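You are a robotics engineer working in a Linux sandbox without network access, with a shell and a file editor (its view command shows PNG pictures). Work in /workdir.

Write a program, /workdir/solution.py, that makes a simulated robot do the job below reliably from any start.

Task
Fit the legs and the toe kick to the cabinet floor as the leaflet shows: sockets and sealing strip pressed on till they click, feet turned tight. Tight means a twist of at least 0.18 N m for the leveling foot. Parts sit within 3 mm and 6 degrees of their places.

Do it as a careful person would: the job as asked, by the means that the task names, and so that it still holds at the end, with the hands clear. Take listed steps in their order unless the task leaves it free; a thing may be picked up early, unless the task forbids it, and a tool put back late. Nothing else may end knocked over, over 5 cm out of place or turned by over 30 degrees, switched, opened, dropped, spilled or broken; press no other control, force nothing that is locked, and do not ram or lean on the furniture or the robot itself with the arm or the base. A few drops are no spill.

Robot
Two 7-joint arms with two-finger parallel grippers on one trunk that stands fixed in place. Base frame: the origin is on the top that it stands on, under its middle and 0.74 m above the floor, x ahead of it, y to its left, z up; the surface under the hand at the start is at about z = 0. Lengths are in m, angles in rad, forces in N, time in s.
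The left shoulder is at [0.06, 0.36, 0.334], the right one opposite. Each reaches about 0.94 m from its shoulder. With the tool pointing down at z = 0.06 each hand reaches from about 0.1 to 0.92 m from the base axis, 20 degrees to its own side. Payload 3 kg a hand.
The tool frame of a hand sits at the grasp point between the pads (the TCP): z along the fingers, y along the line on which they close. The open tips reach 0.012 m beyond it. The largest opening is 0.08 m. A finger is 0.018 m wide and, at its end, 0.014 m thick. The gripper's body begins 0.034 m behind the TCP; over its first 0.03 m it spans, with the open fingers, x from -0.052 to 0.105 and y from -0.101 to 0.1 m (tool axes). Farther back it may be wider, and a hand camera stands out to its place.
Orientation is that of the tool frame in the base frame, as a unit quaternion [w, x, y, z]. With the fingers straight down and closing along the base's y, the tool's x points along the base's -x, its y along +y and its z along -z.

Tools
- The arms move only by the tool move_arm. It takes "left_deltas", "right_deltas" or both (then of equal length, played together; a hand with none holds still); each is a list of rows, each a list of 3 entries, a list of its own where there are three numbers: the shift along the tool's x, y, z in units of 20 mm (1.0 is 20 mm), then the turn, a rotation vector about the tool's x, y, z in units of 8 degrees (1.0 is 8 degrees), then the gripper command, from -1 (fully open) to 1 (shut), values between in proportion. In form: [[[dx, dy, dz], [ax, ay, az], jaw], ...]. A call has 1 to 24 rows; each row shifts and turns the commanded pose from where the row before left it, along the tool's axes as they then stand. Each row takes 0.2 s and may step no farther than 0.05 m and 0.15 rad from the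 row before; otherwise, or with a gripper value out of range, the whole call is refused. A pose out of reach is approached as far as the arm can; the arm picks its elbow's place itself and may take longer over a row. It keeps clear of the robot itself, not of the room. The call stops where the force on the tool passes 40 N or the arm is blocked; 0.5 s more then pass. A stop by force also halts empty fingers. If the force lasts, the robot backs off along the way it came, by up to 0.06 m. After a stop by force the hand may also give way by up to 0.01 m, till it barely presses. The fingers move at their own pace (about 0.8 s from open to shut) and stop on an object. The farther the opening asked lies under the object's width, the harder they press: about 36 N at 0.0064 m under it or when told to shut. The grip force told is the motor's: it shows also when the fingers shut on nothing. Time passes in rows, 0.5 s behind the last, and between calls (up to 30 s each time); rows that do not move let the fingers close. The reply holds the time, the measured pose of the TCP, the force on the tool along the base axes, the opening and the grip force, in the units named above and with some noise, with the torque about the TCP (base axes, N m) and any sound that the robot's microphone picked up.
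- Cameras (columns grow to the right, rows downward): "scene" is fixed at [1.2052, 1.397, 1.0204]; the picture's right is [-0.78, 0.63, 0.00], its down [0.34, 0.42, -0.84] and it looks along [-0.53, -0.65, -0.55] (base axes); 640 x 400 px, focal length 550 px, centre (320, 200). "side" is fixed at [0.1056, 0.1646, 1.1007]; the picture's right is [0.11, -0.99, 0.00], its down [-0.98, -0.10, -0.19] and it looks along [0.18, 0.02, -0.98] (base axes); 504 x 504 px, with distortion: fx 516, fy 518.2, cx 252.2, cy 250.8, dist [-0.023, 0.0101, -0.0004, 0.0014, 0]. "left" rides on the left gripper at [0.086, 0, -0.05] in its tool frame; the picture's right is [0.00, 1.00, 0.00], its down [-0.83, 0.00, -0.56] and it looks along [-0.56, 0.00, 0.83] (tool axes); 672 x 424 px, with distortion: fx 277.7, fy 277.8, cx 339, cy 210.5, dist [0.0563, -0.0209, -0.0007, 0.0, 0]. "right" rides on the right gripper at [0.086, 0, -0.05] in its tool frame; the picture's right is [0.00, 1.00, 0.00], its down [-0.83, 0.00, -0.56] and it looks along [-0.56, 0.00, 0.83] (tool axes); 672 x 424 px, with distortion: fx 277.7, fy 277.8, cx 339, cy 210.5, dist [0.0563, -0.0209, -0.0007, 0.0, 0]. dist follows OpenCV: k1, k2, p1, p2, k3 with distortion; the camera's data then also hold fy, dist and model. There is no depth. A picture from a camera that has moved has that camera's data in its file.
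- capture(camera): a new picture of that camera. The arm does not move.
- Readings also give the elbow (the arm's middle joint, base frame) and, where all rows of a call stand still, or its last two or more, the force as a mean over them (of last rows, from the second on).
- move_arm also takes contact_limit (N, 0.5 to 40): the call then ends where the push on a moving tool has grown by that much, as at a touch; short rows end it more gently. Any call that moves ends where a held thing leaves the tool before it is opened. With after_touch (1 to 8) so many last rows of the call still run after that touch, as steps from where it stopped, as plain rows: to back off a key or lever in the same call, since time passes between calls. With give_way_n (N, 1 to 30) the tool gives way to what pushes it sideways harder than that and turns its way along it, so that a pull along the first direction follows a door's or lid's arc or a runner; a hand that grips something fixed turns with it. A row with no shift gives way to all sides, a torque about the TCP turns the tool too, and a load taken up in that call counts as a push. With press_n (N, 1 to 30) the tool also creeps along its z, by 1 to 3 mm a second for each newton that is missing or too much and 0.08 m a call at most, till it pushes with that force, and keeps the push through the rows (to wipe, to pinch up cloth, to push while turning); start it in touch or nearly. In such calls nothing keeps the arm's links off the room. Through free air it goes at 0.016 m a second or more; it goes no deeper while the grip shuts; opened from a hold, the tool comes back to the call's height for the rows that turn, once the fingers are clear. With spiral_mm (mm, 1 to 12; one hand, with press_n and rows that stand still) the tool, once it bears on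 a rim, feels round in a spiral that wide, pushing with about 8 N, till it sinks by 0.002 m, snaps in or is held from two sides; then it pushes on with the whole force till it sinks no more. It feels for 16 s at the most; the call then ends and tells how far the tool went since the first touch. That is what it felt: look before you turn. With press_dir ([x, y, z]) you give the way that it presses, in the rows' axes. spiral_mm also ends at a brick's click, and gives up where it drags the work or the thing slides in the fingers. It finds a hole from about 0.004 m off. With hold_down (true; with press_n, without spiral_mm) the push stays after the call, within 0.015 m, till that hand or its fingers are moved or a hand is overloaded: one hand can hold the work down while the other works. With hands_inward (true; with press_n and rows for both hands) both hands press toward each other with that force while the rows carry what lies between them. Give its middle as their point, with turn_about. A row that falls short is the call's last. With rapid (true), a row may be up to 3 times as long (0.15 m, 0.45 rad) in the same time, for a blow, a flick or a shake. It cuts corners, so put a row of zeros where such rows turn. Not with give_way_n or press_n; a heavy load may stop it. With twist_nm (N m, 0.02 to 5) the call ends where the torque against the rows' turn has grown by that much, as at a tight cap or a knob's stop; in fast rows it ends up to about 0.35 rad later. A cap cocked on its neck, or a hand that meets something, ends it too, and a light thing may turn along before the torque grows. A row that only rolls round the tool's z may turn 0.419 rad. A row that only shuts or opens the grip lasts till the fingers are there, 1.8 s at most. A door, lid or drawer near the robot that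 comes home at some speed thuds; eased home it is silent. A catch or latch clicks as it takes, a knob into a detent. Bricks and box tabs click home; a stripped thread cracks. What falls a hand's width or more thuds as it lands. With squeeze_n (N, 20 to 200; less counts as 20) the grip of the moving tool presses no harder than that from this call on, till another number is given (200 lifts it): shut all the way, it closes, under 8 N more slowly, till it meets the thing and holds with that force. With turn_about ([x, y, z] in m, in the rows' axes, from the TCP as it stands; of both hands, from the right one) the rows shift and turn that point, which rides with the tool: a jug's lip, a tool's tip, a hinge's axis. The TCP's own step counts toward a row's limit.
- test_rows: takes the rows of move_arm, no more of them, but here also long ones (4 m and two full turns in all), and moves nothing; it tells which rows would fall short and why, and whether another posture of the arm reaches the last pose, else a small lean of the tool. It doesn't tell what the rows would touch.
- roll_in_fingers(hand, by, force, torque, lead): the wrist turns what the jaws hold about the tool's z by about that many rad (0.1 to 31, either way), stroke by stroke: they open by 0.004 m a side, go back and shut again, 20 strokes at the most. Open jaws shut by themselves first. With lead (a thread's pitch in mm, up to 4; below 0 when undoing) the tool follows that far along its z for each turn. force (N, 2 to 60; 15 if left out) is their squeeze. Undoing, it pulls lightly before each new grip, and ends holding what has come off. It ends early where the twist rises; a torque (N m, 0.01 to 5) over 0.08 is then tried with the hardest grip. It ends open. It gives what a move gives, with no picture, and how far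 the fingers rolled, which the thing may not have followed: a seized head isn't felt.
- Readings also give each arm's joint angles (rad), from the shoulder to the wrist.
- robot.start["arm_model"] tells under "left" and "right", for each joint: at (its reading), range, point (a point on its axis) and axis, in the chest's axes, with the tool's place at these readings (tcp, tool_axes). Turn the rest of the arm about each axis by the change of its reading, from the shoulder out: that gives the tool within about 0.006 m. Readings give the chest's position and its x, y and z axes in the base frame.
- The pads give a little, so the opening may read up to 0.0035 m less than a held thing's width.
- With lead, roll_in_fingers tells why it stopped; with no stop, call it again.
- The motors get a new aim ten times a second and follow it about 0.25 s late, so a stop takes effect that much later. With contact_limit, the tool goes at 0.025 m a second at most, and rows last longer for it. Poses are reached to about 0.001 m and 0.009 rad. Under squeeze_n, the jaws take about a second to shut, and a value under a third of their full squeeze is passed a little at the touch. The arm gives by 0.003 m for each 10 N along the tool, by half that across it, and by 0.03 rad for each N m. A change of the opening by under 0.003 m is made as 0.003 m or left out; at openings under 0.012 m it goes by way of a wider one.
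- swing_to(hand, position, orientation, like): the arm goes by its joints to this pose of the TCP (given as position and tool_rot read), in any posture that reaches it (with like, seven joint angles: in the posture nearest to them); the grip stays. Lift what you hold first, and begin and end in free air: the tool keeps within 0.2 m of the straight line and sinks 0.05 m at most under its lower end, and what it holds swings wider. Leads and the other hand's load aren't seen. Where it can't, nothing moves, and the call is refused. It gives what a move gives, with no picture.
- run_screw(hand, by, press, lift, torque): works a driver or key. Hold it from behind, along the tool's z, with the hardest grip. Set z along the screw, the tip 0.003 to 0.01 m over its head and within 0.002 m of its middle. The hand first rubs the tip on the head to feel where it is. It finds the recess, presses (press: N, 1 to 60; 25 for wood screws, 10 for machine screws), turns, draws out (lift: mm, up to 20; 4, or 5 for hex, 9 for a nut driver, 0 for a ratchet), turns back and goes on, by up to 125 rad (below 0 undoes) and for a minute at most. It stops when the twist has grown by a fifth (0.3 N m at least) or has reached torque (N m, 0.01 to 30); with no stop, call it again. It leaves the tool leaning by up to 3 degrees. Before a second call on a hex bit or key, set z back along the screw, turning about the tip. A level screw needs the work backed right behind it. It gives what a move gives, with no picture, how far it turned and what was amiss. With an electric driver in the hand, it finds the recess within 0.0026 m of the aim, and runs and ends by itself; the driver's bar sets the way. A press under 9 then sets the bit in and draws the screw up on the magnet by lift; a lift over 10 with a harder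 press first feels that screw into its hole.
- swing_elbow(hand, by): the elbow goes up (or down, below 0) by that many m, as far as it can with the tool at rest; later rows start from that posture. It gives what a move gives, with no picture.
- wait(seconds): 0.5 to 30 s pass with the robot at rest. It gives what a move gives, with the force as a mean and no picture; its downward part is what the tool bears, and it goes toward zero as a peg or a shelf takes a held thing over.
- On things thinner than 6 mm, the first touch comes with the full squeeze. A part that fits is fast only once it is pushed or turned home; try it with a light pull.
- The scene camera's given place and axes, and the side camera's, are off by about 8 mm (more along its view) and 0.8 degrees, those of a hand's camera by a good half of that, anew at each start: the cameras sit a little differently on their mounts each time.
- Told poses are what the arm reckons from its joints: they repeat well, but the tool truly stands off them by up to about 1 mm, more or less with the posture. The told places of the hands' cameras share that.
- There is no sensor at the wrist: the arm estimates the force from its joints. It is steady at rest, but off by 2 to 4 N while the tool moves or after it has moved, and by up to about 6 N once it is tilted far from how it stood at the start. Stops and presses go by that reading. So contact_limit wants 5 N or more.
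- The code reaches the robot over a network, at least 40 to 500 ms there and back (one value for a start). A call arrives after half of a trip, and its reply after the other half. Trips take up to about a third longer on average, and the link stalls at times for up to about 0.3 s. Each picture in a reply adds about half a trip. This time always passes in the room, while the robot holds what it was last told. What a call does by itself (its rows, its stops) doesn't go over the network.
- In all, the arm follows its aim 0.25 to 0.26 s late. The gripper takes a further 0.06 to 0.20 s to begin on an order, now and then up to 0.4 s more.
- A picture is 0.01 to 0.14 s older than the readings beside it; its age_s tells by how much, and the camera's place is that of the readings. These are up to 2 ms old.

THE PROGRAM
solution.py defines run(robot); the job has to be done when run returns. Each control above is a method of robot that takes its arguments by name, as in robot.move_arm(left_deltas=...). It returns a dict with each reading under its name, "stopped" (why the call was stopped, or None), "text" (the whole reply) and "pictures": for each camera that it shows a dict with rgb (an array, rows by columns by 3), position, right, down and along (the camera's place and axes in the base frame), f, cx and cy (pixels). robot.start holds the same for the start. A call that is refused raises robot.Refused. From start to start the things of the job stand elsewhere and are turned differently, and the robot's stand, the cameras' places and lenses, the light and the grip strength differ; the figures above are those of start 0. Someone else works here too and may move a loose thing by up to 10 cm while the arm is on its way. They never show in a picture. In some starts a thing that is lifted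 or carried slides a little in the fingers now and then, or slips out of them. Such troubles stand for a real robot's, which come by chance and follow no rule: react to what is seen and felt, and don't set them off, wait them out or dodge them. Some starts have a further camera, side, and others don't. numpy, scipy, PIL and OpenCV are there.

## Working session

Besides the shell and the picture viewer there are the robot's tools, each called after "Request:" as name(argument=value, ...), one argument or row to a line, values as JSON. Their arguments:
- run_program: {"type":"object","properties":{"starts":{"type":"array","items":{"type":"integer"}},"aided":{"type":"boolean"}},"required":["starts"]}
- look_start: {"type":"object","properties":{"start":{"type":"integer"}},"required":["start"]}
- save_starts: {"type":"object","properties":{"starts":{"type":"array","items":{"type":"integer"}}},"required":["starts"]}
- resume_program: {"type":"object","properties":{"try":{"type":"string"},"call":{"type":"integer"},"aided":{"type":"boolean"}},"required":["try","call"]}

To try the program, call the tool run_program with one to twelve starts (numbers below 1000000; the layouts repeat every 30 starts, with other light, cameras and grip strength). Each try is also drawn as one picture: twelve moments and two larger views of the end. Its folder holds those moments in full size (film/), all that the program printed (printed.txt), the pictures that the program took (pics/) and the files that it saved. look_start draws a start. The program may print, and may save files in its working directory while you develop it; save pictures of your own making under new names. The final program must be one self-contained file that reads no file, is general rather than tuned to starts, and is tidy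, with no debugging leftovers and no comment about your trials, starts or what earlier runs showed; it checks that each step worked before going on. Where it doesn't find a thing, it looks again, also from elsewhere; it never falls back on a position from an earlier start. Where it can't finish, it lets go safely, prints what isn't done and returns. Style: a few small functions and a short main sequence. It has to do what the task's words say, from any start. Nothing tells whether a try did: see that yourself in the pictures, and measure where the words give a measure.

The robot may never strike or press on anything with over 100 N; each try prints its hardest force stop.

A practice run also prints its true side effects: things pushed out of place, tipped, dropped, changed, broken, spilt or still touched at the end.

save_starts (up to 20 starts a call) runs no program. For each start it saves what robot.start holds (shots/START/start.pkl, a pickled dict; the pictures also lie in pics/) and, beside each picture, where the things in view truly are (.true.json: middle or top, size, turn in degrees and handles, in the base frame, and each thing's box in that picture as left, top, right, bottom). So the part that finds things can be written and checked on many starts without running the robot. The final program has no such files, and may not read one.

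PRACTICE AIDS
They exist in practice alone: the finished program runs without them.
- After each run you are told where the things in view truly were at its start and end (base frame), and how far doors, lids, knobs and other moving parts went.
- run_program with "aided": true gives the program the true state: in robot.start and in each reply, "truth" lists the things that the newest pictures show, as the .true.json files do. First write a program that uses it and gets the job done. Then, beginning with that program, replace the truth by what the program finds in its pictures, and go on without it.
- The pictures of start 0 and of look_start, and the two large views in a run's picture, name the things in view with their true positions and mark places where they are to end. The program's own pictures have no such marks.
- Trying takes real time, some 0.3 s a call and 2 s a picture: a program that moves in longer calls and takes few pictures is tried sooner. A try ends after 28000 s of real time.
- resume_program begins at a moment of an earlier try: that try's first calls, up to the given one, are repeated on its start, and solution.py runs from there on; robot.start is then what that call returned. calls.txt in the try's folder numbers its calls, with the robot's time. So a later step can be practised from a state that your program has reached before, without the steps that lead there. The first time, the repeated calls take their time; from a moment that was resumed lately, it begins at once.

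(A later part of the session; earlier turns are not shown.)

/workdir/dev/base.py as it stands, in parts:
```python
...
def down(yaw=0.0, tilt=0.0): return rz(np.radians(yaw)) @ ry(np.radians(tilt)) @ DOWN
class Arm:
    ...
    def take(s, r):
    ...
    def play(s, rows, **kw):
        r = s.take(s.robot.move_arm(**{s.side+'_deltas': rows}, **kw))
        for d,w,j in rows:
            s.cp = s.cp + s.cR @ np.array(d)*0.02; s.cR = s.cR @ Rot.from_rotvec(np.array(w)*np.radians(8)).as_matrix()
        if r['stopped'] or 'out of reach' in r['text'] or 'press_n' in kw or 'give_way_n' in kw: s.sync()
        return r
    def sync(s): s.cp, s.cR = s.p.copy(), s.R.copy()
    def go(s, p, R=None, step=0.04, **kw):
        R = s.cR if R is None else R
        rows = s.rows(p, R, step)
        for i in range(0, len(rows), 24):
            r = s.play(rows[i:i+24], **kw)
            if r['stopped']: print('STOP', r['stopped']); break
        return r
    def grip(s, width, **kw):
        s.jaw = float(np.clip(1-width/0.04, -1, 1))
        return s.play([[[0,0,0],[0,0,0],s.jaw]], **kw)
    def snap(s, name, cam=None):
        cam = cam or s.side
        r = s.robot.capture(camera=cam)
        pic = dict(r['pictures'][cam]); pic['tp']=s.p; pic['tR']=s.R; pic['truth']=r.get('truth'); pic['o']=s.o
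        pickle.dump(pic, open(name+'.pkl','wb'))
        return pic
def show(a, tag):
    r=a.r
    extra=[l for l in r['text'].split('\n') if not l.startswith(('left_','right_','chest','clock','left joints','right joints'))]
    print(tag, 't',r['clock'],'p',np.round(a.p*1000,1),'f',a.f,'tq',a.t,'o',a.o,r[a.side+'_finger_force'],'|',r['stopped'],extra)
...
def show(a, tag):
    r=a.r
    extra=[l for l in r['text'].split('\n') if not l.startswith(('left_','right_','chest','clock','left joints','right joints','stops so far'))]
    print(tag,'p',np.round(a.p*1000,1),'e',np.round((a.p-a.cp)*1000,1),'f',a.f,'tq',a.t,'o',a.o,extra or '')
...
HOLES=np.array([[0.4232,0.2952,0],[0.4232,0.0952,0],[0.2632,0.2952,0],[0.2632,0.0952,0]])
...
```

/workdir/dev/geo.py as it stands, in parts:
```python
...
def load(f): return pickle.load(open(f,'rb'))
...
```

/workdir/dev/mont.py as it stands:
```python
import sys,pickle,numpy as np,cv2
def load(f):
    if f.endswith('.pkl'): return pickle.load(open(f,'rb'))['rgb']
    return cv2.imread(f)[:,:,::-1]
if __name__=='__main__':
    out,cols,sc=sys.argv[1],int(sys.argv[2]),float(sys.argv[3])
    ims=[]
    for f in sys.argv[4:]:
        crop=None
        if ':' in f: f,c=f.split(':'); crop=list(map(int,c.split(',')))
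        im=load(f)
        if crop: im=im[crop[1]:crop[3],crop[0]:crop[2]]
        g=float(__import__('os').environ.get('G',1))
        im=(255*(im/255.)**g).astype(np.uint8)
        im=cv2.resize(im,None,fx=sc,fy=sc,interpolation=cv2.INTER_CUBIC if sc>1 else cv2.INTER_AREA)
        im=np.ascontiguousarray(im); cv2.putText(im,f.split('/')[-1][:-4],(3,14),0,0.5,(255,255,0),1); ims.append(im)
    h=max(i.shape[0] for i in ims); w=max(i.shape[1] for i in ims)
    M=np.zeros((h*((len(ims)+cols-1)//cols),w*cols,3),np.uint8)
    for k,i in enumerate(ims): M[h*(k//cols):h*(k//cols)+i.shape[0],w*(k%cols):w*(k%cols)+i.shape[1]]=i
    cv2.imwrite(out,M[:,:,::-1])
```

```bash
cd /workdir/runs; cat $(ls -d */ | tail -1)printed.txt
```

```text
     [('foot', 90.0, 1, [0.092, 0.13]), ('tube', 0.0, 1, [0.022, 0.098]), ('clip', -90.0, 0, [0.045, 0.068]), ('cket', -59.0, 0, [0.006, 0.045])]
roll p [424.   95.7 120.3] e [0. 0. 0.] f [-1.5 -4.4 11. ] tq [-0.73  0.17  0.11] o 0.0528 
None
     [('foot', -78.0, 0, [0.091, 0.128]), ('tube', -10.0, 0, [0.023, 0.098]), ('clip', -91.0, 0, [0.045, 0.068]), ('cket', -60.0, 0, [0.006, 0.045])]
roll p [423.8  95.7 114.3] e [0. 0. 0.] f [-3.1 -7.7  7.6] tq [-0.37  0.21  0.03] o 0.0528 
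None
     [('foot', 114.0, 1, [0.089, 0.127]), ('tube', -22.0, 1, [0.023, 0.098]), ('clip', -91.0, 0, [0.045, 0.068]), ('cket', -60.0, 0, [0.006, 0.045])]
roll p [424.8  96.1 101.6] e [0. 0. 0.] f [-0.4 -6.8  9. ] tq [-0.65  0.17 -0.11] o 0.0308 
None
     [('foot', -50.0, 1, [0.088, 0.126]), ('tube', -63.0, 1, [0.023, 0.098]), ('clip', -90.0, 1, [0.045, 0.068]), ('cket', -61.0, 1, [0.006, 0.045])]
roll p [422.7  95.8  96.2] e [0. 0. 0.] f [-2.7 -9.2  9.2] tq [-0.65  0.03 -0.12] o 0.03 
None
     [('foot', 141.0, 2, [0.086, 0.125]), ('tube', -79.0, 2, [0.022, 0.099]), ('clip', -91.0, 1, [0.045, 0.068]), ('cket', -61.0, 1, [0.006, 0.046])]
roll p [424.5  96.2  92. ] e [0. 0. 0.] f [ -4.3 -10.6   8.2] tq [-0.5   0.07 -0.07] o 0.0293 
None
     [('foot', -27.0, 1, [0.085, 0.123]), ('tube', -150.0, 1, [0.023, 0.098]), ('clip', -92.0, 1, [0.045, 0.068]), ('cket', -62.0, 1, [0.006, 0.046])]
roll p [424.   95.4  87.9] e [0. 0. 0.] f [ -0.8 -12.3  10.4] tq [-0.58  0.25  0.22] o 0.0295 
None
     [('foot', 174.0, 2, [0.083, 0.122]), ('tube', 140.0, 2, [0.023, 0.098]), ('clip', -94.0, 1, [0.045, 0.069]), ('cket', -63.0, 1, [0.006, 0.046])]
roll p [423.9  96.7  89.9] e [0. 0. 0.] f [ -0.6 -13.4   9.1] tq [-0.55  0.28  0.08] o 0.0295 
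None
     [('foot', 133.0, 4, [0.083, 0.125]), ('tube', 79.0, 5, [0.022, 0.1]), ('clip', -93.0, 3, [0.045, 0.07]), ('cket', -63.0, 3, [0.006, 0.047])]
roll p [423.8  97.1  88.9] e [0. 0. 0.] f [ -0.1 -13.3   9.2] tq [-0.55  0.23  0.1 ] o 0.03 
None
     [('foot', 72.0, 3, [0.083, 0.124]), ('tube', 33.0, 3, [0.023, 0.099]), ('clip', -93.0, 2, [0.045, 0.07]), ('cket', -64.0, 2, [0.006, 0.047])]
roll p [423.7  96.4  88.8] e [0. 0. 0.] f [ -2.9 -11.9  10.6] tq [-0.46  0.21  0.01] o 0.0296 
None
     [('foot', 37.0, 3, [0.083, 0.123]), ('tube', -18.0, 3, [0.022, 0.099]), ('clip', -94.0, 1, [0.045, 0.069]), ('cket', -64.0, 1, [0.006, 0.046])]
roll p [423.7  96.3  89.3] e [0. 0. 0.] f [ -1.7 -12.3  11. ] tq [-0.64  0.19  0.02] o 0.03 
None
     [('foot', -15.0, 4, [0.083, 0.124]), ('tube', -65.0, 4, [0.022, 0.1]), ('clip', -95.0, 2, [0.045, 0.07]), ('cket', -64.0, 2, [0.006, 0.047])]
roll p [424.3  96.3  88.6] e [0. 0. 0.] f [-1.  -9.7  9.7] tq [-0.54  0.02  0.17] o 0.0298 
None
     [('foot', -65.0, 3, [0.083, 0.124]), ('tube', -99.0, 3, [0.022, 0.099]), ('clip', -95.0, 2, [0.045, 0.07]), ('cket', -65.0, 2, [0.006, 0.046])]
roll p [423.7  96.6  88.9] e [0. 0. 0.] f [ -0.7 -11.8   7.9] tq [-0.41  0.34 -0.03] o 0.0296 
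None
     [('foot', -113.0, 3, [0.083, 0.124]), ('tube', -158.0, 3, [0.022, 0.1]), ('clip', -95.0, 2, [0.045, 0.069]), ('cket', -65.0, 2, [0.006, 0.046])]
roll p [424.2  96.1  87.5] e [0. 0. 0.] f [  0.  -12.   11.5] tq [-0.59  0.15 -0.28] o 0.0296 
None
     [('foot', -165.0, 2, [0.083, 0.122]), ('tube', -153.0, 2, [0.022, 0.099]), ('clip', -93.0, 1, [0.045, 0.069]), ('cket', -63.0, 1, [0.006, 0.046])]
roll p [423.6  96.6  88. ] e [0. 0. 0.] f [ -2.1 -11.9  11.5] tq [-0.64  0.03  0.12] o 0.03 
None
     [('foot', 145.0, 3, [0.083, 0.123]), ('tube', 161.0, 3, [0.022, 0.099]), ('clip', -91.0, 2, [0.045, 0.069]), ('cket', -62.0, 2, [0.006, 0.046])]
```

```bash
cd /workdir/dev; cat >> base.py <<'EOF'
def st(R,h):
    r=R.robot.capture(camera='left')
    out=[]
    for n in ('leveling foot','leg tube','toe kick clip','leg socket'):
        l=sorted([t for t in r['truth'] if t['name']==n],key=lambda t:np.linalg.norm(np.array(t['centre'])[:2]-h[:2]))[:1]
        out+=[(n[-4:],t['yaw'],t['tilt'],t['foot_top_z']) for t in l]
    print('    ',out)
EOF
cat > e12.py <<'EOF'
def run(robot):
    L, R = Arm(robot,'left'), Arm(robot,'right')
    R.take(robot.wait(seconds=0.5)); R.sync(); R.jaw=1.0
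    h=HOLES[1]; st(R,h); xy=R.p[:2].copy()-0.0003
    R.play([[[0,0,0],[0,0,-1.5],1.0]]*11,press_n=10); show(R,'back'); st(R,h)
    R.play([[[0,0,0],[0,0,1.5],1.0]]*19,press_n=10); show(R,'fwd'); st(R,h)
    for k in range(7):
        r=R.take(robot.roll_in_fingers(hand='right',by=4.0,force=15,torque=0.25,lead=3.0)); R.sync(); show(R,'roll'); st(R,h)
    L.snap('side')
EOF
cat base.py e12.py > ../solution.py
```

```text
(no output)
```

Request:
resume_program(
  try="014_start0",
  call=237,
  aided=true,
)

```text
start 0: the program ran to its end; ended at 538 s after 21 calls; force stops 0; side effects: none; picture: runs/017_start0/film.png
truly, at the start (base frame, m): leg tube middle [0.26, 0.54, 0.038], turned 0.0 degrees; leg tube middle [0.325, 0.54, 0.038], turned 0.0 degrees; leg tube middle [0.39, 0.54, 0.038], turned 0.0 degrees; leg tube middle [0.455, 0.54, 0.038], turned 0.0 degrees; toe kick clip middle [0.313, 0.615, 0.012], turned -90.0 degrees; toe kick clip middle [0.437, 0.611, 0.012], turned -78.0 degrees; toe kick middle [0.38, -0.146, 0.046], turned -180.0 degrees; vent grille middle [0.597, 0.553, 0.025], turned 0.0 degrees; leg socket middle [0.26, 0.46, 0.023], turned 0.0 degrees; leveling foot middle [0.255, -0.06, 0.022], turned 0.0 degrees; leg socket middle [0.325, 0.46, 0.023], turned 0.0 degrees; leveling foot middle [0.332, -0.06, 0.022], turned 0.0 degrees; leg socket middle [0.39, 0.46, 0.023], turned 0.0 degrees; leveling foot middle [0.409, -0.06, 0.022], turned 0.0 degrees; leg socket middle [0.455, 0.46, 0.023], turned 0.0 degrees; leveling foot middle [0.486, -0.06, 0.022], turned 0.0 degrees
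truly, at the end (base frame, m): leg tube middle [0.263, 0.095, 0.061], turned 0.0 degrees; leg tube middle [0.263, 0.295, 0.061], turned 0.0 degrees; leg tube middle [0.423, 0.095, 0.061], turned -49.0 degrees; leg tube middle [0.423, 0.295, 0.061], turned 0.0 degrees; toe kick clip middle [0.432, 0.095, 0.057], turned -92.0 degrees; toe kick clip middle [0.432, 0.296, 0.057], turned -90.0 degrees; toe kick middle [0.38, -0.146, 0.046], turned -180.0 degrees; vent grille middle [0.597, 0.553, 0.025], turned 0.0 degrees; leg socket middle [0.263, 0.095, 0.026], turned -60.0 degrees; leveling foot middle [0.255, -0.06, 0.022], turned 0.0 degrees; leg socket middle [0.263, 0.295, 0.026], turned -59.0 degrees; leveling foot middle [0.332, -0.06, 0.022], turned 0.0 degrees; leg socket middle [0.423, 0.095, 0.026], turned -60.0 degrees; leveling foot middle [0.423, 0.095, 0.109], turned -174.0 degrees; leg socket middle [0.423, 0.295, 0.026], turned -59.0 degrees; leveling foot middle [0.486, -0.06, 0.022], turned 0.0 degrees
0, [0.045, 0.068]), ('cket', -59.0, 0, [0.006, 0.045])]
back p [423.3  97.8 127.6] e [0. 0. 0.] f [-3.9 -2.7 11.8] tq [-0.21  0.25  0.04] o 0.0528 
     [('foot', -138.0, 1, [0.092, 0.131]), ('tube', 129.0, 1, [0.022, 0.098]), ('clip', -90.0, 1, [0.045, 0.068]), ('cket', -59.0, 1, [0.006, 0.045])]
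fwd p [423.9  97.  124.9] e [0. 0. 0.] f [-3.3 -1.6 10.8] tq [-0.2  -0.1   0.13] o 0.0528 
     [('foot', -6.0, 0, [0.09, 0.128]), ('tube', 117.0, 0, [0.023, 0.098]), ('clip', -91.0, 0, [0.045, 0.068]), ('cket', -59.0, 0, [0.006, 0.045])]
roll p [422.3  96.4 124.2] e [0. 0. 0.] f [-0.7  0.3  0.1] tq [-0.09 -0.18  0.06] o 0.0673 ['fingers rolled: 3.997', 'strokes: 3']
     [('foot', 125.0, 0, [0.091, 0.128]), ('tube', -112.0, 0, [0.023, 0.098]), ('clip', -90.0, 0, [0.045, 0.068]), ('cket', -59.0, 0, [0.006, 0.045])]
roll p [422.8  96.1 124. ] e [0. 0. 0.] f [ 0.2 -1.4  2.3] tq [-0.04  0.17 -0.17] o 0.0682 ['fingers rolled: 3.997', 'strokes: 3']
     [('foot', -105.0, 0, [0.091, 0.128]), ('tube', 18.0, 0, [0.023, 0.098]), ('clip', -90.0, 0, [0.045, 0.068]), ('cket', -59.0, 0, [0.006, 0.045])]
roll p [422.1  96.3 123.7] e [0. 0. 0.] f [-0.9 -0.3 -1.1] tq [ 0.22 -0.09 -0.22] o 0.0682 ['fingers rolled: 3.997', 'strokes: 2']
     [('foot', 26.0, 0, [0.091, 0.128]), ('tube', 149.0, 0, [0.023, 0.098]), ('clip', -91.0, 0, [0.045, 0.068]), ('cket', -59.0, 0, [0.006, 0.045])]
roll p [421.9  96.2 123.8] e [0. 0. 0.] f [-0.4 -0.7  0. ] tq [ 0.15 -0.01  0.25] o 0.068 ['fingers rolled: 3.997', 'strokes: 3']
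     [('foot', 156.0, 0, [0.091, 0.128]), ('tube', -81.0, 0, [0.023, 0.098]), ('clip', -91.0, 0, [0.045, 0.068]), ('cket', -59.0, 0, [0.006, 0.045])]
roll p [421.7  95.7 122.9] e [0. 0. 0.] f [-2.   0.   0.4] tq [ 0.09 -0.06 -0.04] o 0.068 ['fingers rolled: 3.997', 'strokes: 3']
     [('foot', -74.0, 0, [0.091, 0.128]), ('tube', 49.0, 0, [0.023, 0.098]), ('clip', -92.0, 0, [0.045, 0.068]), ('cket', -59.0, 0, [0.006, 0.045])]
roll p [421.9  95.  122. ] e [0. 0. 0.] f [-0.5 -1.   0.7] tq [0.03 0.06 0.03] o 0.0676 ['fingers rolled: 3.997', 'strokes: 3']
     [('foot', 56.0, 0, [0.091, 0.128]), ('tube', -179.0, 0, [0.023, 0.098]), ('clip', -92.0, 0, [0.045, 0.068]), ('cket', -59.0, 0, [0.006, 0.045])]
roll p [422.8  95.7 121.8] e [0. 0. 0.] f [-1.2 -0.6  1.4] tq [-0.05 -0.11  0.24] o 0.0676 ['fingers rolled: 3.997', 'strokes: 2']
     [('foot', -174.0, 0, [0.091, 0.128]), ('tube', -49.0, 0, [0.023, 0.098]), ('clip', -92.0, 0, [0.045, 0.068]), ('cket', -60.0, 0, [0.006, 0.045])]
```

```bash
cd /workdir/runs; cat $(ls -d */ | tail -1)printed.txt | head -12
```

```text
     [('foot', 90.0, 1, [0.092, 0.13]), ('tube', 0.0, 1, [0.022, 0.098]), ('clip', -90.0, 0, [0.045, 0.068]), ('cket', -59.0, 0, [0.006, 0.045])]
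back p [423.3  97.8 127.6] e [0. 0. 0.] f [-3.9 -2.7 11.8] tq [-0.21  0.25  0.04] o 0.0528 
     [('foot', -138.0, 1, [0.092, 0.131]), ('tube', 129.0, 1, [0.022, 0.098]), ('clip', -90.0, 1, [0.045, 0.068]), ('cket', -59.0, 1, [0.006, 0.045])]
fwd p [423.9  97.  124.9] e [0. 0. 0.] f [-3.3 -1.6 10.8] tq [-0.2  -0.1   0.13] o 0.0528 
     [('foot', -6.0, 0, [0.09, 0.128]), ('tube', 117.0, 0, [0.023, 0.098]), ('clip', -91.0, 0, [0.045, 0.068]), ('cket', -59.0, 0, [0.006, 0.045])]
roll p [422.3  96.4 124.2] e [0. 0. 0.] f [-0.7  0.3  0.1] tq [-0.09 -0.18  0.06] o 0.0673 ['fingers rolled: 3.997', 'strokes: 3']
     [('foot', 125.0, 0, [0.091, 0.128]), ('tube', -112.0, 0, [0.023, 0.098]), ('clip', -90.0, 0, [0.045, 0.068]), ('cket', -59.0, 0, [0.006, 0.045])]
roll p [422.8  96.1 124. ] e [0. 0. 0.] f [ 0.2 -1.4  2.3] tq [-0.04  0.17 -0.17] o 0.0682 ['fingers rolled: 3.997', 'strokes: 3']
     [('foot', -105.0, 0, [0.091, 0.128]), ('tube', 18.0, 0, [0.023, 0.098]), ('clip', -90.0, 0, [0.045, 0.068]), ('cket', -59.0, 0, [0.006, 0.045])]
roll p [422.1  96.3 123.7] e [0. 0. 0.] f [-0.9 -0.3 -1.1] tq [ 0.22 -0.09 -0.22] o 0.0682 ['fingers rolled: 3.997', 'strokes: 2']
     [('foot', 26.0, 0, [0.091, 0.128]), ('tube', 149.0, 0, [0.023, 0.098]), ('clip', -91.0, 0, [0.045, 0.068]), ('cket', -59.0, 0, [0.006, 0.045])]
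roll p [421.9  96.2 123.8] e [0. 0. 0.] f [-0.4 -0.7  0. ] tq [ 0.15 -0.01  0.25] o 0.068 ['fingers rolled: 3.997', 'strokes: 3']
```

```bash
cd /workdir; ls runs/003_start0/*.pkl runs/004_start0/*.pkl; ls pics | head; python3 - <<'EOF'
import pickle
s=pickle.load(open('shots/0/start.pkl','rb'))
print(s.keys()); print(s['text'])
EOF
cat shots/0/pics/*side*.true.json | python3 -m json.tool | head -80
```

```text
runs/003_start0/l_clip.pkl
runs/003_start0/l_floor.pkl
runs/003_start0/l_leaf1.pkl
runs/003_start0/l_leaf2.pkl
runs/003_start0/l_leaf3.pkl
runs/003_start0/l_top.pkl
runs/003_start0/r_in.pkl
runs/003_start0/r_in2.pkl
runs/003_start0/r_in3.pkl
runs/003_start0/r_out.pkl
runs/003_start0/r_top.pkl
runs/003_start0/r_top1.pkl
runs/003_start0/r_top2.pkl
runs/004_start0/clip_side.pkl
runs/004_start0/clip_top.pkl
runs/004_start0/gr_end.pkl
runs/004_start0/gr_side.pkl
runs/004_start0/gr_side2.pkl
runs/004_start0/kick_slot.pkl
runs/004_start0/leaf0.pkl
runs/004_start0/leaf1.pkl
runs/004_start0/leaf2.pkl
runs/004_start0/leaf3.pkl
runs/004_start0/leaf4.pkl
runs/004_start0/sock_side.pkl
runs/004_start0/strip_end.pkl
dict_keys(['stopped', 'text', 'clock', 'left_position', 'left_tool_rot', 'left_contact_force', 'left_torque', 'left_opening', 'left_finger_force', 'left_joint angles', 'left_elbow', 'right_position', 'right_tool_rot', 'right_contact_force', 'right_torque', 'right_opening', 'right_finger_force', 'right_joint angles', 'right_elbow', 'chest position', 'chest axes', 'pictures', 'arm_model'])
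clock: 0.0
left_position: [0.4284, 0.5512, 0.2677]
left_tool_rot: [0.0, 0.001, 1.0, 0.0]
left_contact_force: [0.0, 0.0, 0.0]
left_torque: [0.0, 0.0, 0.0]
left_opening: 0.08
left_finger_force: 0.2
left_joint angles: [-0.515, -0.314, 0.037, 2.588, 0.014, 0.867, -0.49]
left_elbow: [0.0449, 0.348, 0.66]
right_position: [0.5583, 0.0968, 0.2966]
right_tool_rot: [0.0, 0.001, 1.0, 0.0]
right_contact_force: [0.0, 0.0, 0.0]
right_torque: [0.0, 0.0, 0.0]
right_opening: 0.08
right_finger_force: 0.0
right_joint angles: [0.681, 0.422, 0.075, 1.58, -0.033, 1.14, 0.763]
right_elbow: [0.2149, -0.2271, 0.5888]
chest position: [0.0001, 0.0, 0.334]
chest axes: [[1.0, 0.0, 0.0], [0.0, 1.0, 0.0], [0.0, 0.0, 1.0]]
{
    "time_s": 0.0,
    "things": [
        {
            "name": "leg tube",
            "centre": [
                0.26,
                0.54,
                0.038
            ],
            "size": [
                0.028,
                0.028,
                0.075
            ],
            "yaw": 0.0,
            "tilt": 0,
            "foot_top_z": [
                0.0,
                0.075
            ],
            "box": [
                67,
                235,
                91,
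                255
            ]
        },
        {
            "name": "leg tube",
            "centre": [
                0.325,
                0.54,
                0.038
            ],
            "size": [
                0.028,
                0.028,
                0.075
            ],
            "yaw": 0.0,
            "tilt": 0,
            "foot_top_z": [
                0.0,
                0.075
            ],
            "box": [
                73,
                205,
                95,
                226
            ]
        },
        {
            "name": "leg tube",
            "centre": [
                0.39,
                0.54,
                0.038
            ],
            "size": [
                0.028,
                0.028,
                0.075
            ],
            "yaw": 0.0,
            "tilt": 0,
            "foot_top_z": [
                0.0,
                0.075
            ],
            "box": [
                79,
                175,
                101,
                196
            ]
        },
        {
            "name": "leg tube",
```

```bash
cd /workdir/dev; G=0.8 python3 mont.py /tmp/a.png 2 1.45 ../runs/004_start0/leaf{0,1,2,3}.pkl
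```

```text
(no output)
```

View /tmp/a.png

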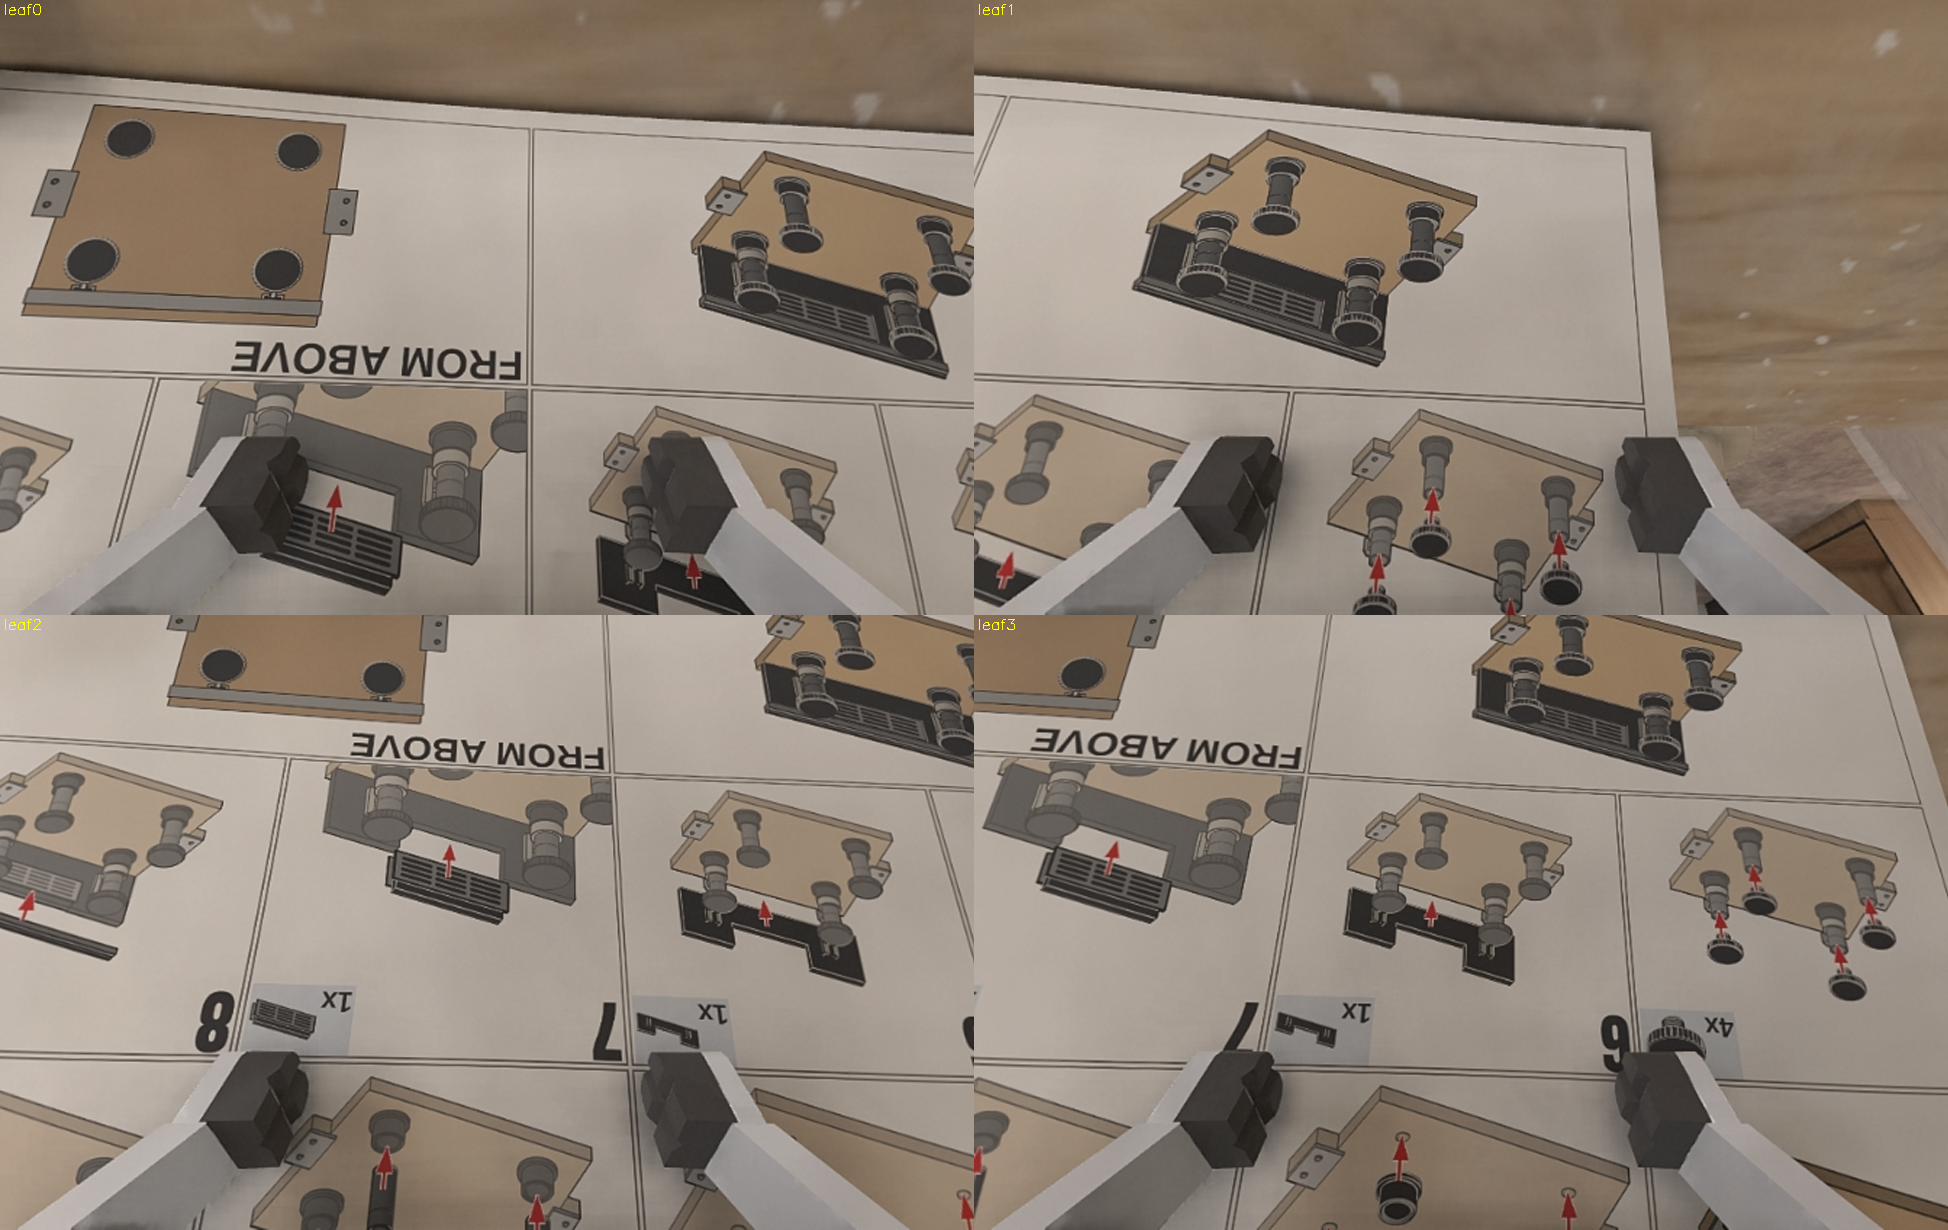

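```bash
cd /workdir/dev; cat > e13.py <<'EOF'
def run(robot):
    L, R = Arm(robot,'left'), Arm(robot,'right')
    R.take(robot.wait(seconds=0.5)); R.sync(); R.jaw=1.0
    h=HOLES[1]; st(R,h); xy=np.array([0.4235,0.0964])
    for z in (122,120,118,116): R.go([*xy,z/1000],down(0)); show(R,'z%d'%z)
    st(R,h)
    R.go([*xy,0.124],down(0))
    R.play([[[0,0,0],[0,0,1.5],1.0]]*7,press_n=15); show(R,'fwd'); st(R,h)
    R.go([*xy,R.p[2]+0.0003]); R.grip(0.064); R.go([*xy,0.16]); R.grip(0.02)
    for k in range(9):
        R.go([*xy,0.147],down(20)); R.go([*xy,0.147],down(130)); 
        R.go([*xy,0.125],step=0.005,contact_limit=6); show(R,'touch')
        R.play([[[0,0,0],[0,0,0],R.jaw]]*5,press_n=25)
        r=R.play([[[0,0,0],[0,0,1.5],R.jaw]]*17,press_n=25); show(R,'roll'); st(R,h)
        R.go([*R.p[:2],0.147])
    L.snap('side')
EOF
cat base.py e13.py > ../solution.py
```

```text
(no output)
```

Request:
resume_program(
  try="014_start0",
  call=237,
  aided=true,
)

```text
start 0: the program ran to its end; ended at 522 s after 78 calls; force stops 0; side effects: none; picture: runs/018_start0/film.png
truly, at the start (base frame, m): leg tube middle [0.26, 0.54, 0.038], turned 0.0 degrees; leg tube middle [0.325, 0.54, 0.038], turned 0.0 degrees; leg tube middle [0.39, 0.54, 0.038], turned 0.0 degrees; leg tube middle [0.455, 0.54, 0.038], turned 0.0 degrees; toe kick clip middle [0.313, 0.615, 0.012], turned -90.0 degrees; toe kick clip middle [0.437, 0.611, 0.012], turned -78.0 degrees; toe kick middle [0.38, -0.146, 0.046], turned -180.0 degrees; vent grille middle [0.597, 0.553, 0.025], turned 0.0 degrees; leg socket middle [0.26, 0.46, 0.023], turned 0.0 degrees; leveling foot middle [0.255, -0.06, 0.022], turned 0.0 degrees; leg socket middle [0.325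, 0.46, 0.023], turned 0.0 degrees; leveling foot middle [0.332, -0.06, 0.022], turned 0.0 degrees; leg socket middle [0.39, 0.46, 0.023], turned 0.0 degrees; leveling foot middle [0.409, -0.06, 0.022], turned 0.0 degrees; leg socket middle [0.455, 0.46, 0.023], turned 0.0 degrees; leveling foot middle [0.486, -0.06, 0.022], turned 0.0 degrees
truly, at the end (base frame, m): leg tube middle [0.263, 0.095, 0.061], turned 0.0 degrees; leg tube middle [0.263, 0.295, 0.061], turned 0.0 degrees; leg tube middle [0.423, 0.095, 0.061], turned -80.0 degrees; leg tube middle [0.423, 0.295, 0.061], turned 0.0 degrees; toe kick clip middle [0.432, 0.094, 0.057], turned -95.0 degrees; toe kick clip middle [0.432, 0.296, 0.057], turned -90.0 degrees; toe kick middle [0.38, -0.146, 0.046], turned -180.0 degrees; vent grille middle [0.597, 0.553, 0.025], turned 0.0 degrees; leg socket middle [0.263, 0.095, 0.026], turned -60.0 degrees; leveling foot middle [0.255, -0.06, 0.022], turned 0.0 degrees; leg socket middle [0.263, 0.295, 0.026], turned -59.0 degrees; leveling foot middle [0.332, -0.06, 0.022], turned 0.0 degrees; leg socket middle [0.423, 0.095, 0.026], turned -64.0 degrees; leveling foot middle [0.423, 0.095, 0.1], turned 26.0 degrees; leg socket middle [0.423, 0.295, 0.026], turned -59.0 degrees; leveling foot middle [0.486, -0.06, 0.022], turned 0.0 degrees
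t
touch p [420.6  97.7 134.5] e [0. 0. 0.] f [-0.6 -1.4  0.2] tq [-0.11 -0.12  0.04] o 0.0198 ["stopped in row 2 (right hand): the force on the tool changed by as much as was asked; the commanded pose now lies on the row's line, as far along as the tool got"]
roll p [423.7  96.3 132.3] e [0. 0. 0.] f [ 0.  -5.  20.7] tq [-0.46 -0.05  0.13] o 0.0201 
     [('foot', -82.0, 2, [0.081, 0.12]), ('tube', 50.0, 2, [0.022, 0.098]), ('clip', -91.0, 1, [0.045, 0.068]), ('cket', -60.0, 1, [0.005, 0.046])]
STOP stopped in row 3 (right hand): the force on the tool changed by as much as was asked; the commanded pose now lies on the row's line, as far along as the tool got
touch p [420.5  97.7 132.2] e [0. 0. 0.] f [-1.5 -1.3  1.3] tq [ 0.17 -0.16  0.14] o 0.0198 ["stopped in row 3 (right hand): the force on the tool changed by as much as was asked; the commanded pose now lies on the row's line, as far along as the tool got"]
roll p [423.7  96.2 130.9] e [0. 0. 0.] f [-1.4 -4.7 25.8] tq [-0.52 -0.06  0.14] o 0.0203 
     [('foot', 74.0, 3, [0.079, 0.119]), ('tube', -32.0, 3, [0.022, 0.099]), ('clip', -92.0, 1, [0.045, 0.068]), ('cket', -61.0, 1, [0.005, 0.046])]
STOP stopped in row 3 (right hand): the force on the tool changed by as much as was asked; the commanded pose now lies on the row's line, as far along as the tool got
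touch p [420.8  97.7 131.1] e [0. 0. 0.] f [-0.6 -0.7  1.6] tq [-0.01  0.05 -0.07] o 0.0198 ["stopped in row 3 (right hand): the force on the tool changed by as much as was asked; the commanded pose now lies on the row's line, as far along as the tool got"]
roll p [423.3  95.9 130.9] e [0. 0. 0.] f [-0.2 -5.4 25.9] tq [-0.5   0.23  0.  ] o 0.0205 
     [('foot', -130.0, 2, [0.079, 0.119]), ('tube', 124.0, 2, [0.022, 0.098]), ('clip', -94.0, 1, [0.045, 0.068]), ('cket', -62.0, 1, [0.006, 0.045])]
STOP stopped in row 3 (right hand): the force on the tool changed by as much as was asked; the commanded pose now lies on the row's line, as far along as the tool got
touch p [420.8  97.3 131.2] e [0. 0. 0.] f [-1.4 -1.3  2.3] tq [-0.08 -0.24 -0.03] o 0.0198 ["stopped in row 3 (right hand): the force on the tool changed by as much as was asked; the commanded pose now lies on the row's line, as far along as the tool got"]
roll p [422.9  96.8 130.8] e [0. 0. 0.] f [-4.2 -7.1 30.7] tq [-0.66 -0.05  0.11] o 0.0201 
     [('foot', 26.0, 3, [0.079, 0.119]), ('tube', -81.0, 3, [0.022, 0.098]), ('clip', -97.0, 0, [0.045, 0.068]), ('cket', -64.0, 0, [0.006, 0.045])]
```

```bash
cd /workdir/runs; cat $(ls -d */ | tail -1)printed.txt | grep -v STOP| head -32
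```

```text
     [('foot', 90.0, 1, [0.092, 0.13]), ('tube', 0.0, 1, [0.022, 0.098]), ('clip', -90.0, 0, [0.045, 0.068]), ('cket', -59.0, 0, [0.006, 0.045])]
z122 p [425.3  96.9 127.2] e [1.8 0.5 5.2] f [-2.2 -7.  25.3] tq [-0.38  0.1   0.11] o 0.0528 
z120 p [425.5  97.1 127. ] e [2.  0.7 7. ] f [-1.2 -7.2 27.5] tq [-0.27  0.07  0.14] o 0.0528 
z118 p [425.7  97.7 126.6] e [2.2 1.3 8.6] f [-3.3 -5.6 32. ] tq [-0.26  0.01  0.15] o 0.053 
z116 p [426.2  98.2 126.5] e [ 2.7  1.8 10.5] f [-2.7 -5.7 35.2] tq [-0.13  0.01  0.11] o 0.053 
     [('foot', 90.0, 3, [0.091, 0.131]), ('tube', 0.0, 3, [0.022, 0.098]), ('clip', -91.0, 1, [0.045, 0.068]), ('cket', -59.0, 1, [0.006, 0.045])]
fwd p [424.5  97.4 125.5] e [0. 0. 0.] f [-1.1 -1.  14.9] tq [-0.28 -0.31  0.17] o 0.053 
     [('foot', 6.0, 1, [0.091, 0.13]), ('tube', -4.0, 1, [0.022, 0.098]), ('clip', -91.0, 0, [0.045, 0.068]), ('cket', -60.0, 0, [0.006, 0.045])]
touch p [422.6  95.8 141.8] e [0. 0. 0.] f [-0.7 -0.1  2.1] tq [ 0.03 -0.01  0.09] o 0.0198 ["stopped in row 2 (right hand): the force on the tool changed by as much as was asked; the commanded pose now lies on the row's line, as far along as the tool got"]
roll p [424.1  96.  138.9] e [0. 0. 0.] f [-2.3 -4.3 24.4] tq [ 0.09  0.32 -0.02] o 0.0201 
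     [('foot', -95.0, 1, [0.089, 0.127]), ('tube', 94.0, 1, [0.022, 0.098]), ('clip', -90.0, 0, [0.045, 0.068]), ('cket', -60.0, 0, [0.006, 0.045])]
touch p [422.9  96.9 141.4] e [0. 0. 0.] f [-1.8  0.2  3.9] tq [ 0.02 -0.14 -0.06] o 0.0198 ["stopped in row 2 (right hand): the force on the tool changed by as much as was asked; the commanded pose now lies on the row's line, as far along as the tool got"]
roll p [423.8  95.9 138.7] e [0. 0. 0.] f [-1.3 -2.4 24.4] tq [-0.44  0.08  0.19] o 0.0198 
     [('foot', -95.0, 1, [0.089, 0.126]), ('tube', 126.0, 1, [0.022, 0.098]), ('clip', -90.0, 0, [0.045, 0.068]), ('cket', -60.0, 0, [0.006, 0.045])]
touch p [421.8  96.1 140. ] e [0. 0. 0.] f [ 1.9 -0.3  4.3] tq [-0.16  0.2  -0.03] o 0.0198 ["stopped in row 2 (right hand): the force on the tool changed by as much as was asked; the commanded pose now lies on the row's line, as far along as the tool got"]
roll p [423.9  95.7 137.4] e [0. 0. 0.] f [-0.3 -2.3 23.2] tq [-0.25 -0.05 -0.05] o 0.0201 
     [('foot', -104.0, 0, [0.088, 0.125]), ('tube', -118.0, 0, [0.022, 0.098]), ('clip', -89.0, 0, [0.045, 0.068]), ('cket', -60.0, 0, [0.006, 0.045])]
touch p [421.3  97.1 139.1] e [0. 0. 0.] f [-0.2 -0.3  1.9] tq [-0.03  0.24 -0.08] o 0.0198 ["stopped in row 2 (right hand): the force on the tool changed by as much as was asked; the commanded pose now lies on the row's line, as far along as the tool got"]
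roll p [424.3  96.1 136.3] e [0. 0. 0.] f [-0.2 -5.1 25. ] tq [-0.45  0.18  0.1 ] o 0.0205 
     [('foot', -128.0, 2, [0.086, 0.125]), ('tube', -35.0, 2, [0.022, 0.098]), ('clip', -89.0, 1, [0.045, 0.068]), ('cket', -59.0, 1, [0.006, 0.045])]
touch p [420.6  97.5 136.8] e [0. 0. 0.] f [ 0.3 -0.6  1.6] tq [-0.07  0.05  0.1 ] o 0.0198 ["stopped in row 2 (right hand): the force on the tool changed by as much as was asked; the commanded pose now lies on the row's line, as far along as the tool got"]
roll p [423.6  96.4 134.3] e [0. 0. 0.] f [ 0.3 -5.8 25.6] tq [-0.34 -0.09 -0.09] o 0.0203 
     [('foot', 122.0, 2, [0.083, 0.123]), ('tube', 55.0, 2, [0.022, 0.098]), ('clip', -90.0, 1, [0.045, 0.068]), ('cket', -60.0, 1, [0.005, 0.046])]
touch p [420.6  97.7 134.5] e [0. 0. 0.] f [-0.6 -1.4  0.2] tq [-0.11 -0.12  0.04] o 0.0198 ["stopped in row 2 (right hand): the force on the tool changed by as much as was asked; the commanded pose now lies on the row's line, as far along as the tool got"]
roll p [423.7  96.3 132.3] e [0. 0. 0.] f [ 0.  -5.  20.7] tq [-0.46 -0.05  0.13] o 0.0201 
     [('foot', -82.0, 2, [0.081, 0.12]), ('tube', 50.0, 2, [0.022, 0.098]), ('clip', -91.0, 1, [0.045, 0.068]), ('cket', -60.0, 1, [0.005, 0.046])]
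touch p [420.5  97.7 132.2] e [0. 0. 0.] f [-1.5 -1.3  1.3] tq [ 0.17 -0.16  0.14] o 0.0198 ["stopped in row 3 (right hand): the force on the tool changed by as much as was asked; the commanded pose now lies on the row's line, as far along as the tool got"]
roll p [423.7  96.2 130.9] e [0. 0. 0.] f [-1.4 -4.7 25.8] tq [-0.52 -0.06  0.14] o 0.0203 
     [('foot', 74.0, 3, [0.079, 0.119]), ('tube', -32.0, 3, [0.022, 0.099]), ('clip', -92.0, 1, [0.045, 0.068]), ('cket', -61.0, 1, [0.005, 0.046])]
touch p [420.8  97.7 131.1] e [0. 0. 0.] f [-0.6 -0.7  1.6] tq [-0.01  0.05 -0.07] o 0.0198 ["stopped in row 3 (right hand): the force on the tool changed by as much as was asked; the commanded pose now lies on the row's line, as far along as the tool got"]
roll p [423.3  95.9 130.9] e [0. 0. 0.] f [-0.2 -5.4 25.9] tq [-0.5   0.23  0.  ] o 0.0205 
     [('foot', -130.0, 2, [0.079, 0.119]), ('tube', 124.0, 2, [0.022, 0.098]), ('clip', -94.0, 1, [0.045, 0.068]), ('cket', -62.0, 1, [0.006, 0.045])]
```

```bash
cd /workdir/dev; tail -3 ../runs/018_start0/calls.txt; cat > e14.py <<'EOF'
def ladder(R,tag,**kw):
    out=[]
    for tw in (0.06,0.1,0.14,0.18,0.22,0.28,0.35):
        R0=R.R.copy()
        r=R.play([[[0,0,0],[0,0,0.4],R.jaw]]*9,twist_nm=tw,**kw)
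        out.append((tw,int(np.degrees(Rot.from_matrix(R0.T@R.R).as_rotvec()[2])),'S' if r['stopped'] else '-',round(float(R.t[2]),2)))
    print(tag,out,R.f,R.t)
def run(robot):
    L, R = Arm(robot,'left'), Arm(robot,'right')
    R.take(robot.wait(seconds=0.5)); R.sync(); R.jaw=0.5
    h=HOLES[1]; xy=np.array([0.4235,0.0964])
    R.go([*xy,0.17]); R.sync(); R.grip(0.07)
    R.go([*xy,0.16],down(20)); R.go([*xy,0.16],down(130)); ladder(R,'air')
    for pn in (5,15,28):
        R.grip(0.07);R.go([*xy,0.16]); R.sync()
        R.go([*xy,0.16],down(20)); R.go([*xy,0.16],down(130)); R.go([*xy,0.116],step=0.01); R.grip(0); R.play([[[0,0,0],[0,0,0],R.jaw]]*3); show(R,'grip')
        R.go([*xy,0.116-pn/3300],step=0.002); show(R,'pressed')
        ladder(R,'press%d'%pn); st(R,h); show(R,'after')
EOF
cat base.py e14.py > ../solution.py
```

```text
313 520.6 s capture
314 521.8 s move_arm
315 522.1 s capture
```

Request:
resume_program(
  try="018_start0",
  call=314,
  aided=true,
)

```text
start 0: the program ran to its end; ended at 650 s after 60 calls; force stops 0; side effects: plinth foot2 is still touched; picture: runs/019_start0/film.png
truly, at the start (base frame, m): leg tube middle [0.26, 0.54, 0.038], turned 0.0 degrees; leg tube middle [0.325, 0.54, 0.038], turned 0.0 degrees; leg tube middle [0.39, 0.54, 0.038], turned 0.0 degrees; leg tube middle [0.455, 0.54, 0.038], turned 0.0 degrees; toe kick clip middle [0.313, 0.615, 0.012], turned -90.0 degrees; toe kick clip middle [0.437, 0.611, 0.012], turned -78.0 degrees; toe kick middle [0.38, -0.146, 0.046], turned -180.0 degrees; vent grille middle [0.597, 0.553, 0.025], turned 0.0 degrees; leg socket middle [0.26, 0.46, 0.023], turned 0.0 degrees; leveling foot middle [0.255, -0.06, 0.022], turned 0.0 degrees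; leg socket middle [0.325, 0.46, 0.023], turned 0.0 degrees; leveling foot middle [0.332, -0.06, 0.022], turned 0.0 degrees; leg socket middle [0.39, 0.46, 0.023], turned 0.0 degrees; leveling foot middle [0.409, -0.06, 0.022], turned 0.0 degrees; leg socket middle [0.455, 0.46, 0.023], turned 0.0 degrees; leveling foot middle [0.486, -0.06, 0.022], turned 0.0 degrees
truly, at the end (base frame, m): leg tube middle [0.263, 0.095, 0.061], turned 0.0 degrees; leg tube middle [0.263, 0.295, 0.061], turned 0.0 degrees; leg tube middle [0.423, 0.096, 0.061], turned -170.0 degrees; leg tube middle [0.423, 0.295, 0.061], turned 0.0 degrees; toe kick clip middle [0.433, 0.094, 0.057], turned -96.0 degrees; toe kick clip middle [0.432, 0.296, 0.057], turned -90.0 degrees; toe kick middle [0.38, -0.146, 0.046], turned -180.0 degrees; vent grille middle [0.597, 0.553, 0.025], turned 0.0 degrees; leg socket middle [0.263, 0.095, 0.026], turned -60.0 degrees; leveling foot middle [0.255, -0.06, 0.022], turned 0.0 degrees; leg socket middle [0.263, 0.295, 0.026], turned -59.0 degrees; leveling foot middle [0.332, -0.06, 0.022], turned 0.0 degrees; leg socket middle [0.423, 0.095, 0.026], turned -65.0 degrees; leveling foot middle [0.423, 0.096, 0.1], turned -63.0 degrees; leg socket middle [0.423, 0.295, 0.026], turned -59.0 degrees; leveling foot middle [0.486, -0.06, 0.022], turned 0.0 degrees
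air [(0.06, 28, '-', 0.11), (0.1, 28, '-', 0.02), (0.14, 29, '-', -0.18), (0.18, 8, 'S', -0.16), (0.22, 28, '-', -0.02), (0.28, 28, '-', 0.11), (0.35, 28, '-', 0.1)] [-0.5 -0.5 -0.6] [0.03 0.2  0.1 ]
grip p [423.8  96.2 116.2] e [ 0.3 -0.2  0.2] f [-1.3 -0.3  1.5] tq [-0.1   0.02  0.17] o 0.0522 
pressed p [423.9  96.2 116.1] e [ 0.4 -0.2  1.6] f [-1.5 -0.5  4.1] tq [-0.13  0.04  0.2 ] o 0.0522 
press5 [(0.06, 1, 'S', 0.11), (0.1, 9, 'S', 0.21), (0.14, 28, '-', -0.06), (0.18, 9, 'S', -0.08), (0.22, 28, 'S', 0.16), (0.28, 28, '-', -0.06), (0.35, 28, '-', -0.01)] [ 0.1 -1.   0.6] [-0.13 -0.07 -0.01]
     [('foot', -109.0, 0, [0.081, 0.118]), ('tube', 144.0, 0, [0.023, 0.098]), ('clip', -95.0, 0, [0.045, 0.068]), ('cket', -64.0, 0, [0.006, 0.045])]
after p [423.3  95.3 115.9] e [-0.3 -0.1 -0.1] f [ 0.1 -1.   0.6] tq [-0.13 -0.07 -0.01] o 0.0522 
grip p [424.2  96.4 116.2] e [0.7 0.  0.2] f [-0.9  0.   1.5] tq [-0.15 -0.16  0.17] o 0.0524 
pressed p [424.5  96.6 115.8] e [1.  0.2 4.3] f [-1.8 -0.7  9.8] tq [-0.14 -0.08  0.18] o 0.0524 
press15 [(0.06, 28, '-', 0.11), (0.1, 2, 'S', 0.13), (0.14, 28, '-', 0.05), (0.18, 28, '-', 0.02), (0.22, 11, 'S', 0.2), (0.28, 28, '-', -0.04), (0.35, 28, '-', -0.07)] [-2.8 -3.6  2. ] [-0.11  0.16 -0.07]
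     [('foot', 93.0, 1, [0.081, 0.119]), ('tube', -13.0, 1, [0.023, 0.098]), ('clip', -96.0, 0, [0.045, 0.068]), ('cket', -65.0, 0, [0.006, 0.045])]
after p [424.7  95.6 116.1] e [ 0.1 -0.6  0.1] f [-2.8 -3.6  2. ] tq [-0.11  0.16 -0.07] o 0.0524 
grip p [423.4  96.7 116.1] e [-0.1  0.3  0.1] f [-0.7 -1.   1.7] tq [0.04 0.   0.06] o 0.0524 
pressed p [423.9  97.1 115.6] e [0.4 0.7 8.1] f [-4.2 -3.7 20.6] tq [-0.27  0.14  0.07] o 0.0524 
press28 [(0.06, 0, 'S', 0.09), (0.1, 28, '-', -0.09), (0.14, 12, 'S', 0.03), (0.18, 28, '-', 0.0), (0.22, 28, '-', -0.08), (0.28, 28, '-', 0.01), (0.35, 28, '-', 0.04)] [-1.6 -3.1  0.1] [-0.2   0.1   0.04]
     [('foot', -63.0, 0, [0.081, 0.119]), ('tube', -170.0, 1, [0.023, 0.098]), ('clip', -96.0, 0, [0.045, 0.068]), ('cket', -65.0, 0, [0.006, 0.045])]
after p [424.1  96.3 115.9] e [ 0.2 -0.3 -0.2] f [-1.6 -3.1  0.1] tq [-0.2   0.1   0.04] o 0.0524
```

```bash
cd /workdir/dev; sed -n '280,300p' ../runs/018_start0/calls.txt | tr '\n' ';'; cat > e15.py <<'EOF'
def rel(R,h):
    r=R.robot.capture(camera='left'); o={}
    for n in ('leveling foot','leg tube','toe kick clip','leg socket'):
        o[n]=sorted([t for t in r['truth'] if t['name']==n],key=lambda t:np.linalg.norm(np.array(t['centre'])[:2]-h[:2]))[0]
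    f,t,c,s=o.values()
    print('     rel',(f['yaw']-t['yaw'])%360,'foot',f['yaw'],f['foot_top_z'],'tube',t['yaw'],t['tilt'],'clip',c['yaw'],'sock',s['yaw'],s['tilt'],'| p',np.round(R.p*1000,1),R.f,R.t)
def run(robot):
    L, R = Arm(robot,'left'), Arm(robot,'right')
    R.take(robot.wait(seconds=0.5)); R.sync(); R.jaw=0.5
    h=HOLES[1]; xy=np.array([0.4235,0.0964])
    R.go([*xy,0.17]); R.sync(); R.grip(0.07); rel(R,h)
    for pn in (5,10,15,20,25,30,35):
        R.grip(0.07);R.go([*xy,0.13]); 
        R.go([*xy,0.13],down(20)); R.go([*xy,0.13],down(130)); R.go([*xy,0.117],step=0.01); R.grip(0); R.play([[[0,0,0],[0,0,0],R.jaw]]*3)
        R.go([*xy,0.117-pn/2700],step=0.002); print(pn); rel(R,h)
        for k in range(2):
            R.play([[[0,0,0],[0,0,0.8],R.jaw]]*14); rel(R,h)
        R.go([*xy,R.p[2]],step=0.004)
EOF
cat base.py e15.py > ../solution.py
```

```text
280 443.0 s move_arm;281 446.8 s move_arm;282 448.1 s move_arm;283 449.9 s move_arm;284 454.2 s move_arm;285 454.6 s capture;286 455.8 s move_arm;287 459.2 s move_arm;288 463.1 s move_arm;289 464.4 s move_arm;290 466.2 s move_arm;291 470.5 s move_arm;292 470.9 s capture;293 472.3 s move_arm;294 475.7 s move_arm;295 479.5 s move_arm;296 481.0 s move_arm;297 482.8 s move_arm;298 487.2 s move_arm;299 487.5 s capture;300 488.9 s move_arm;
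```

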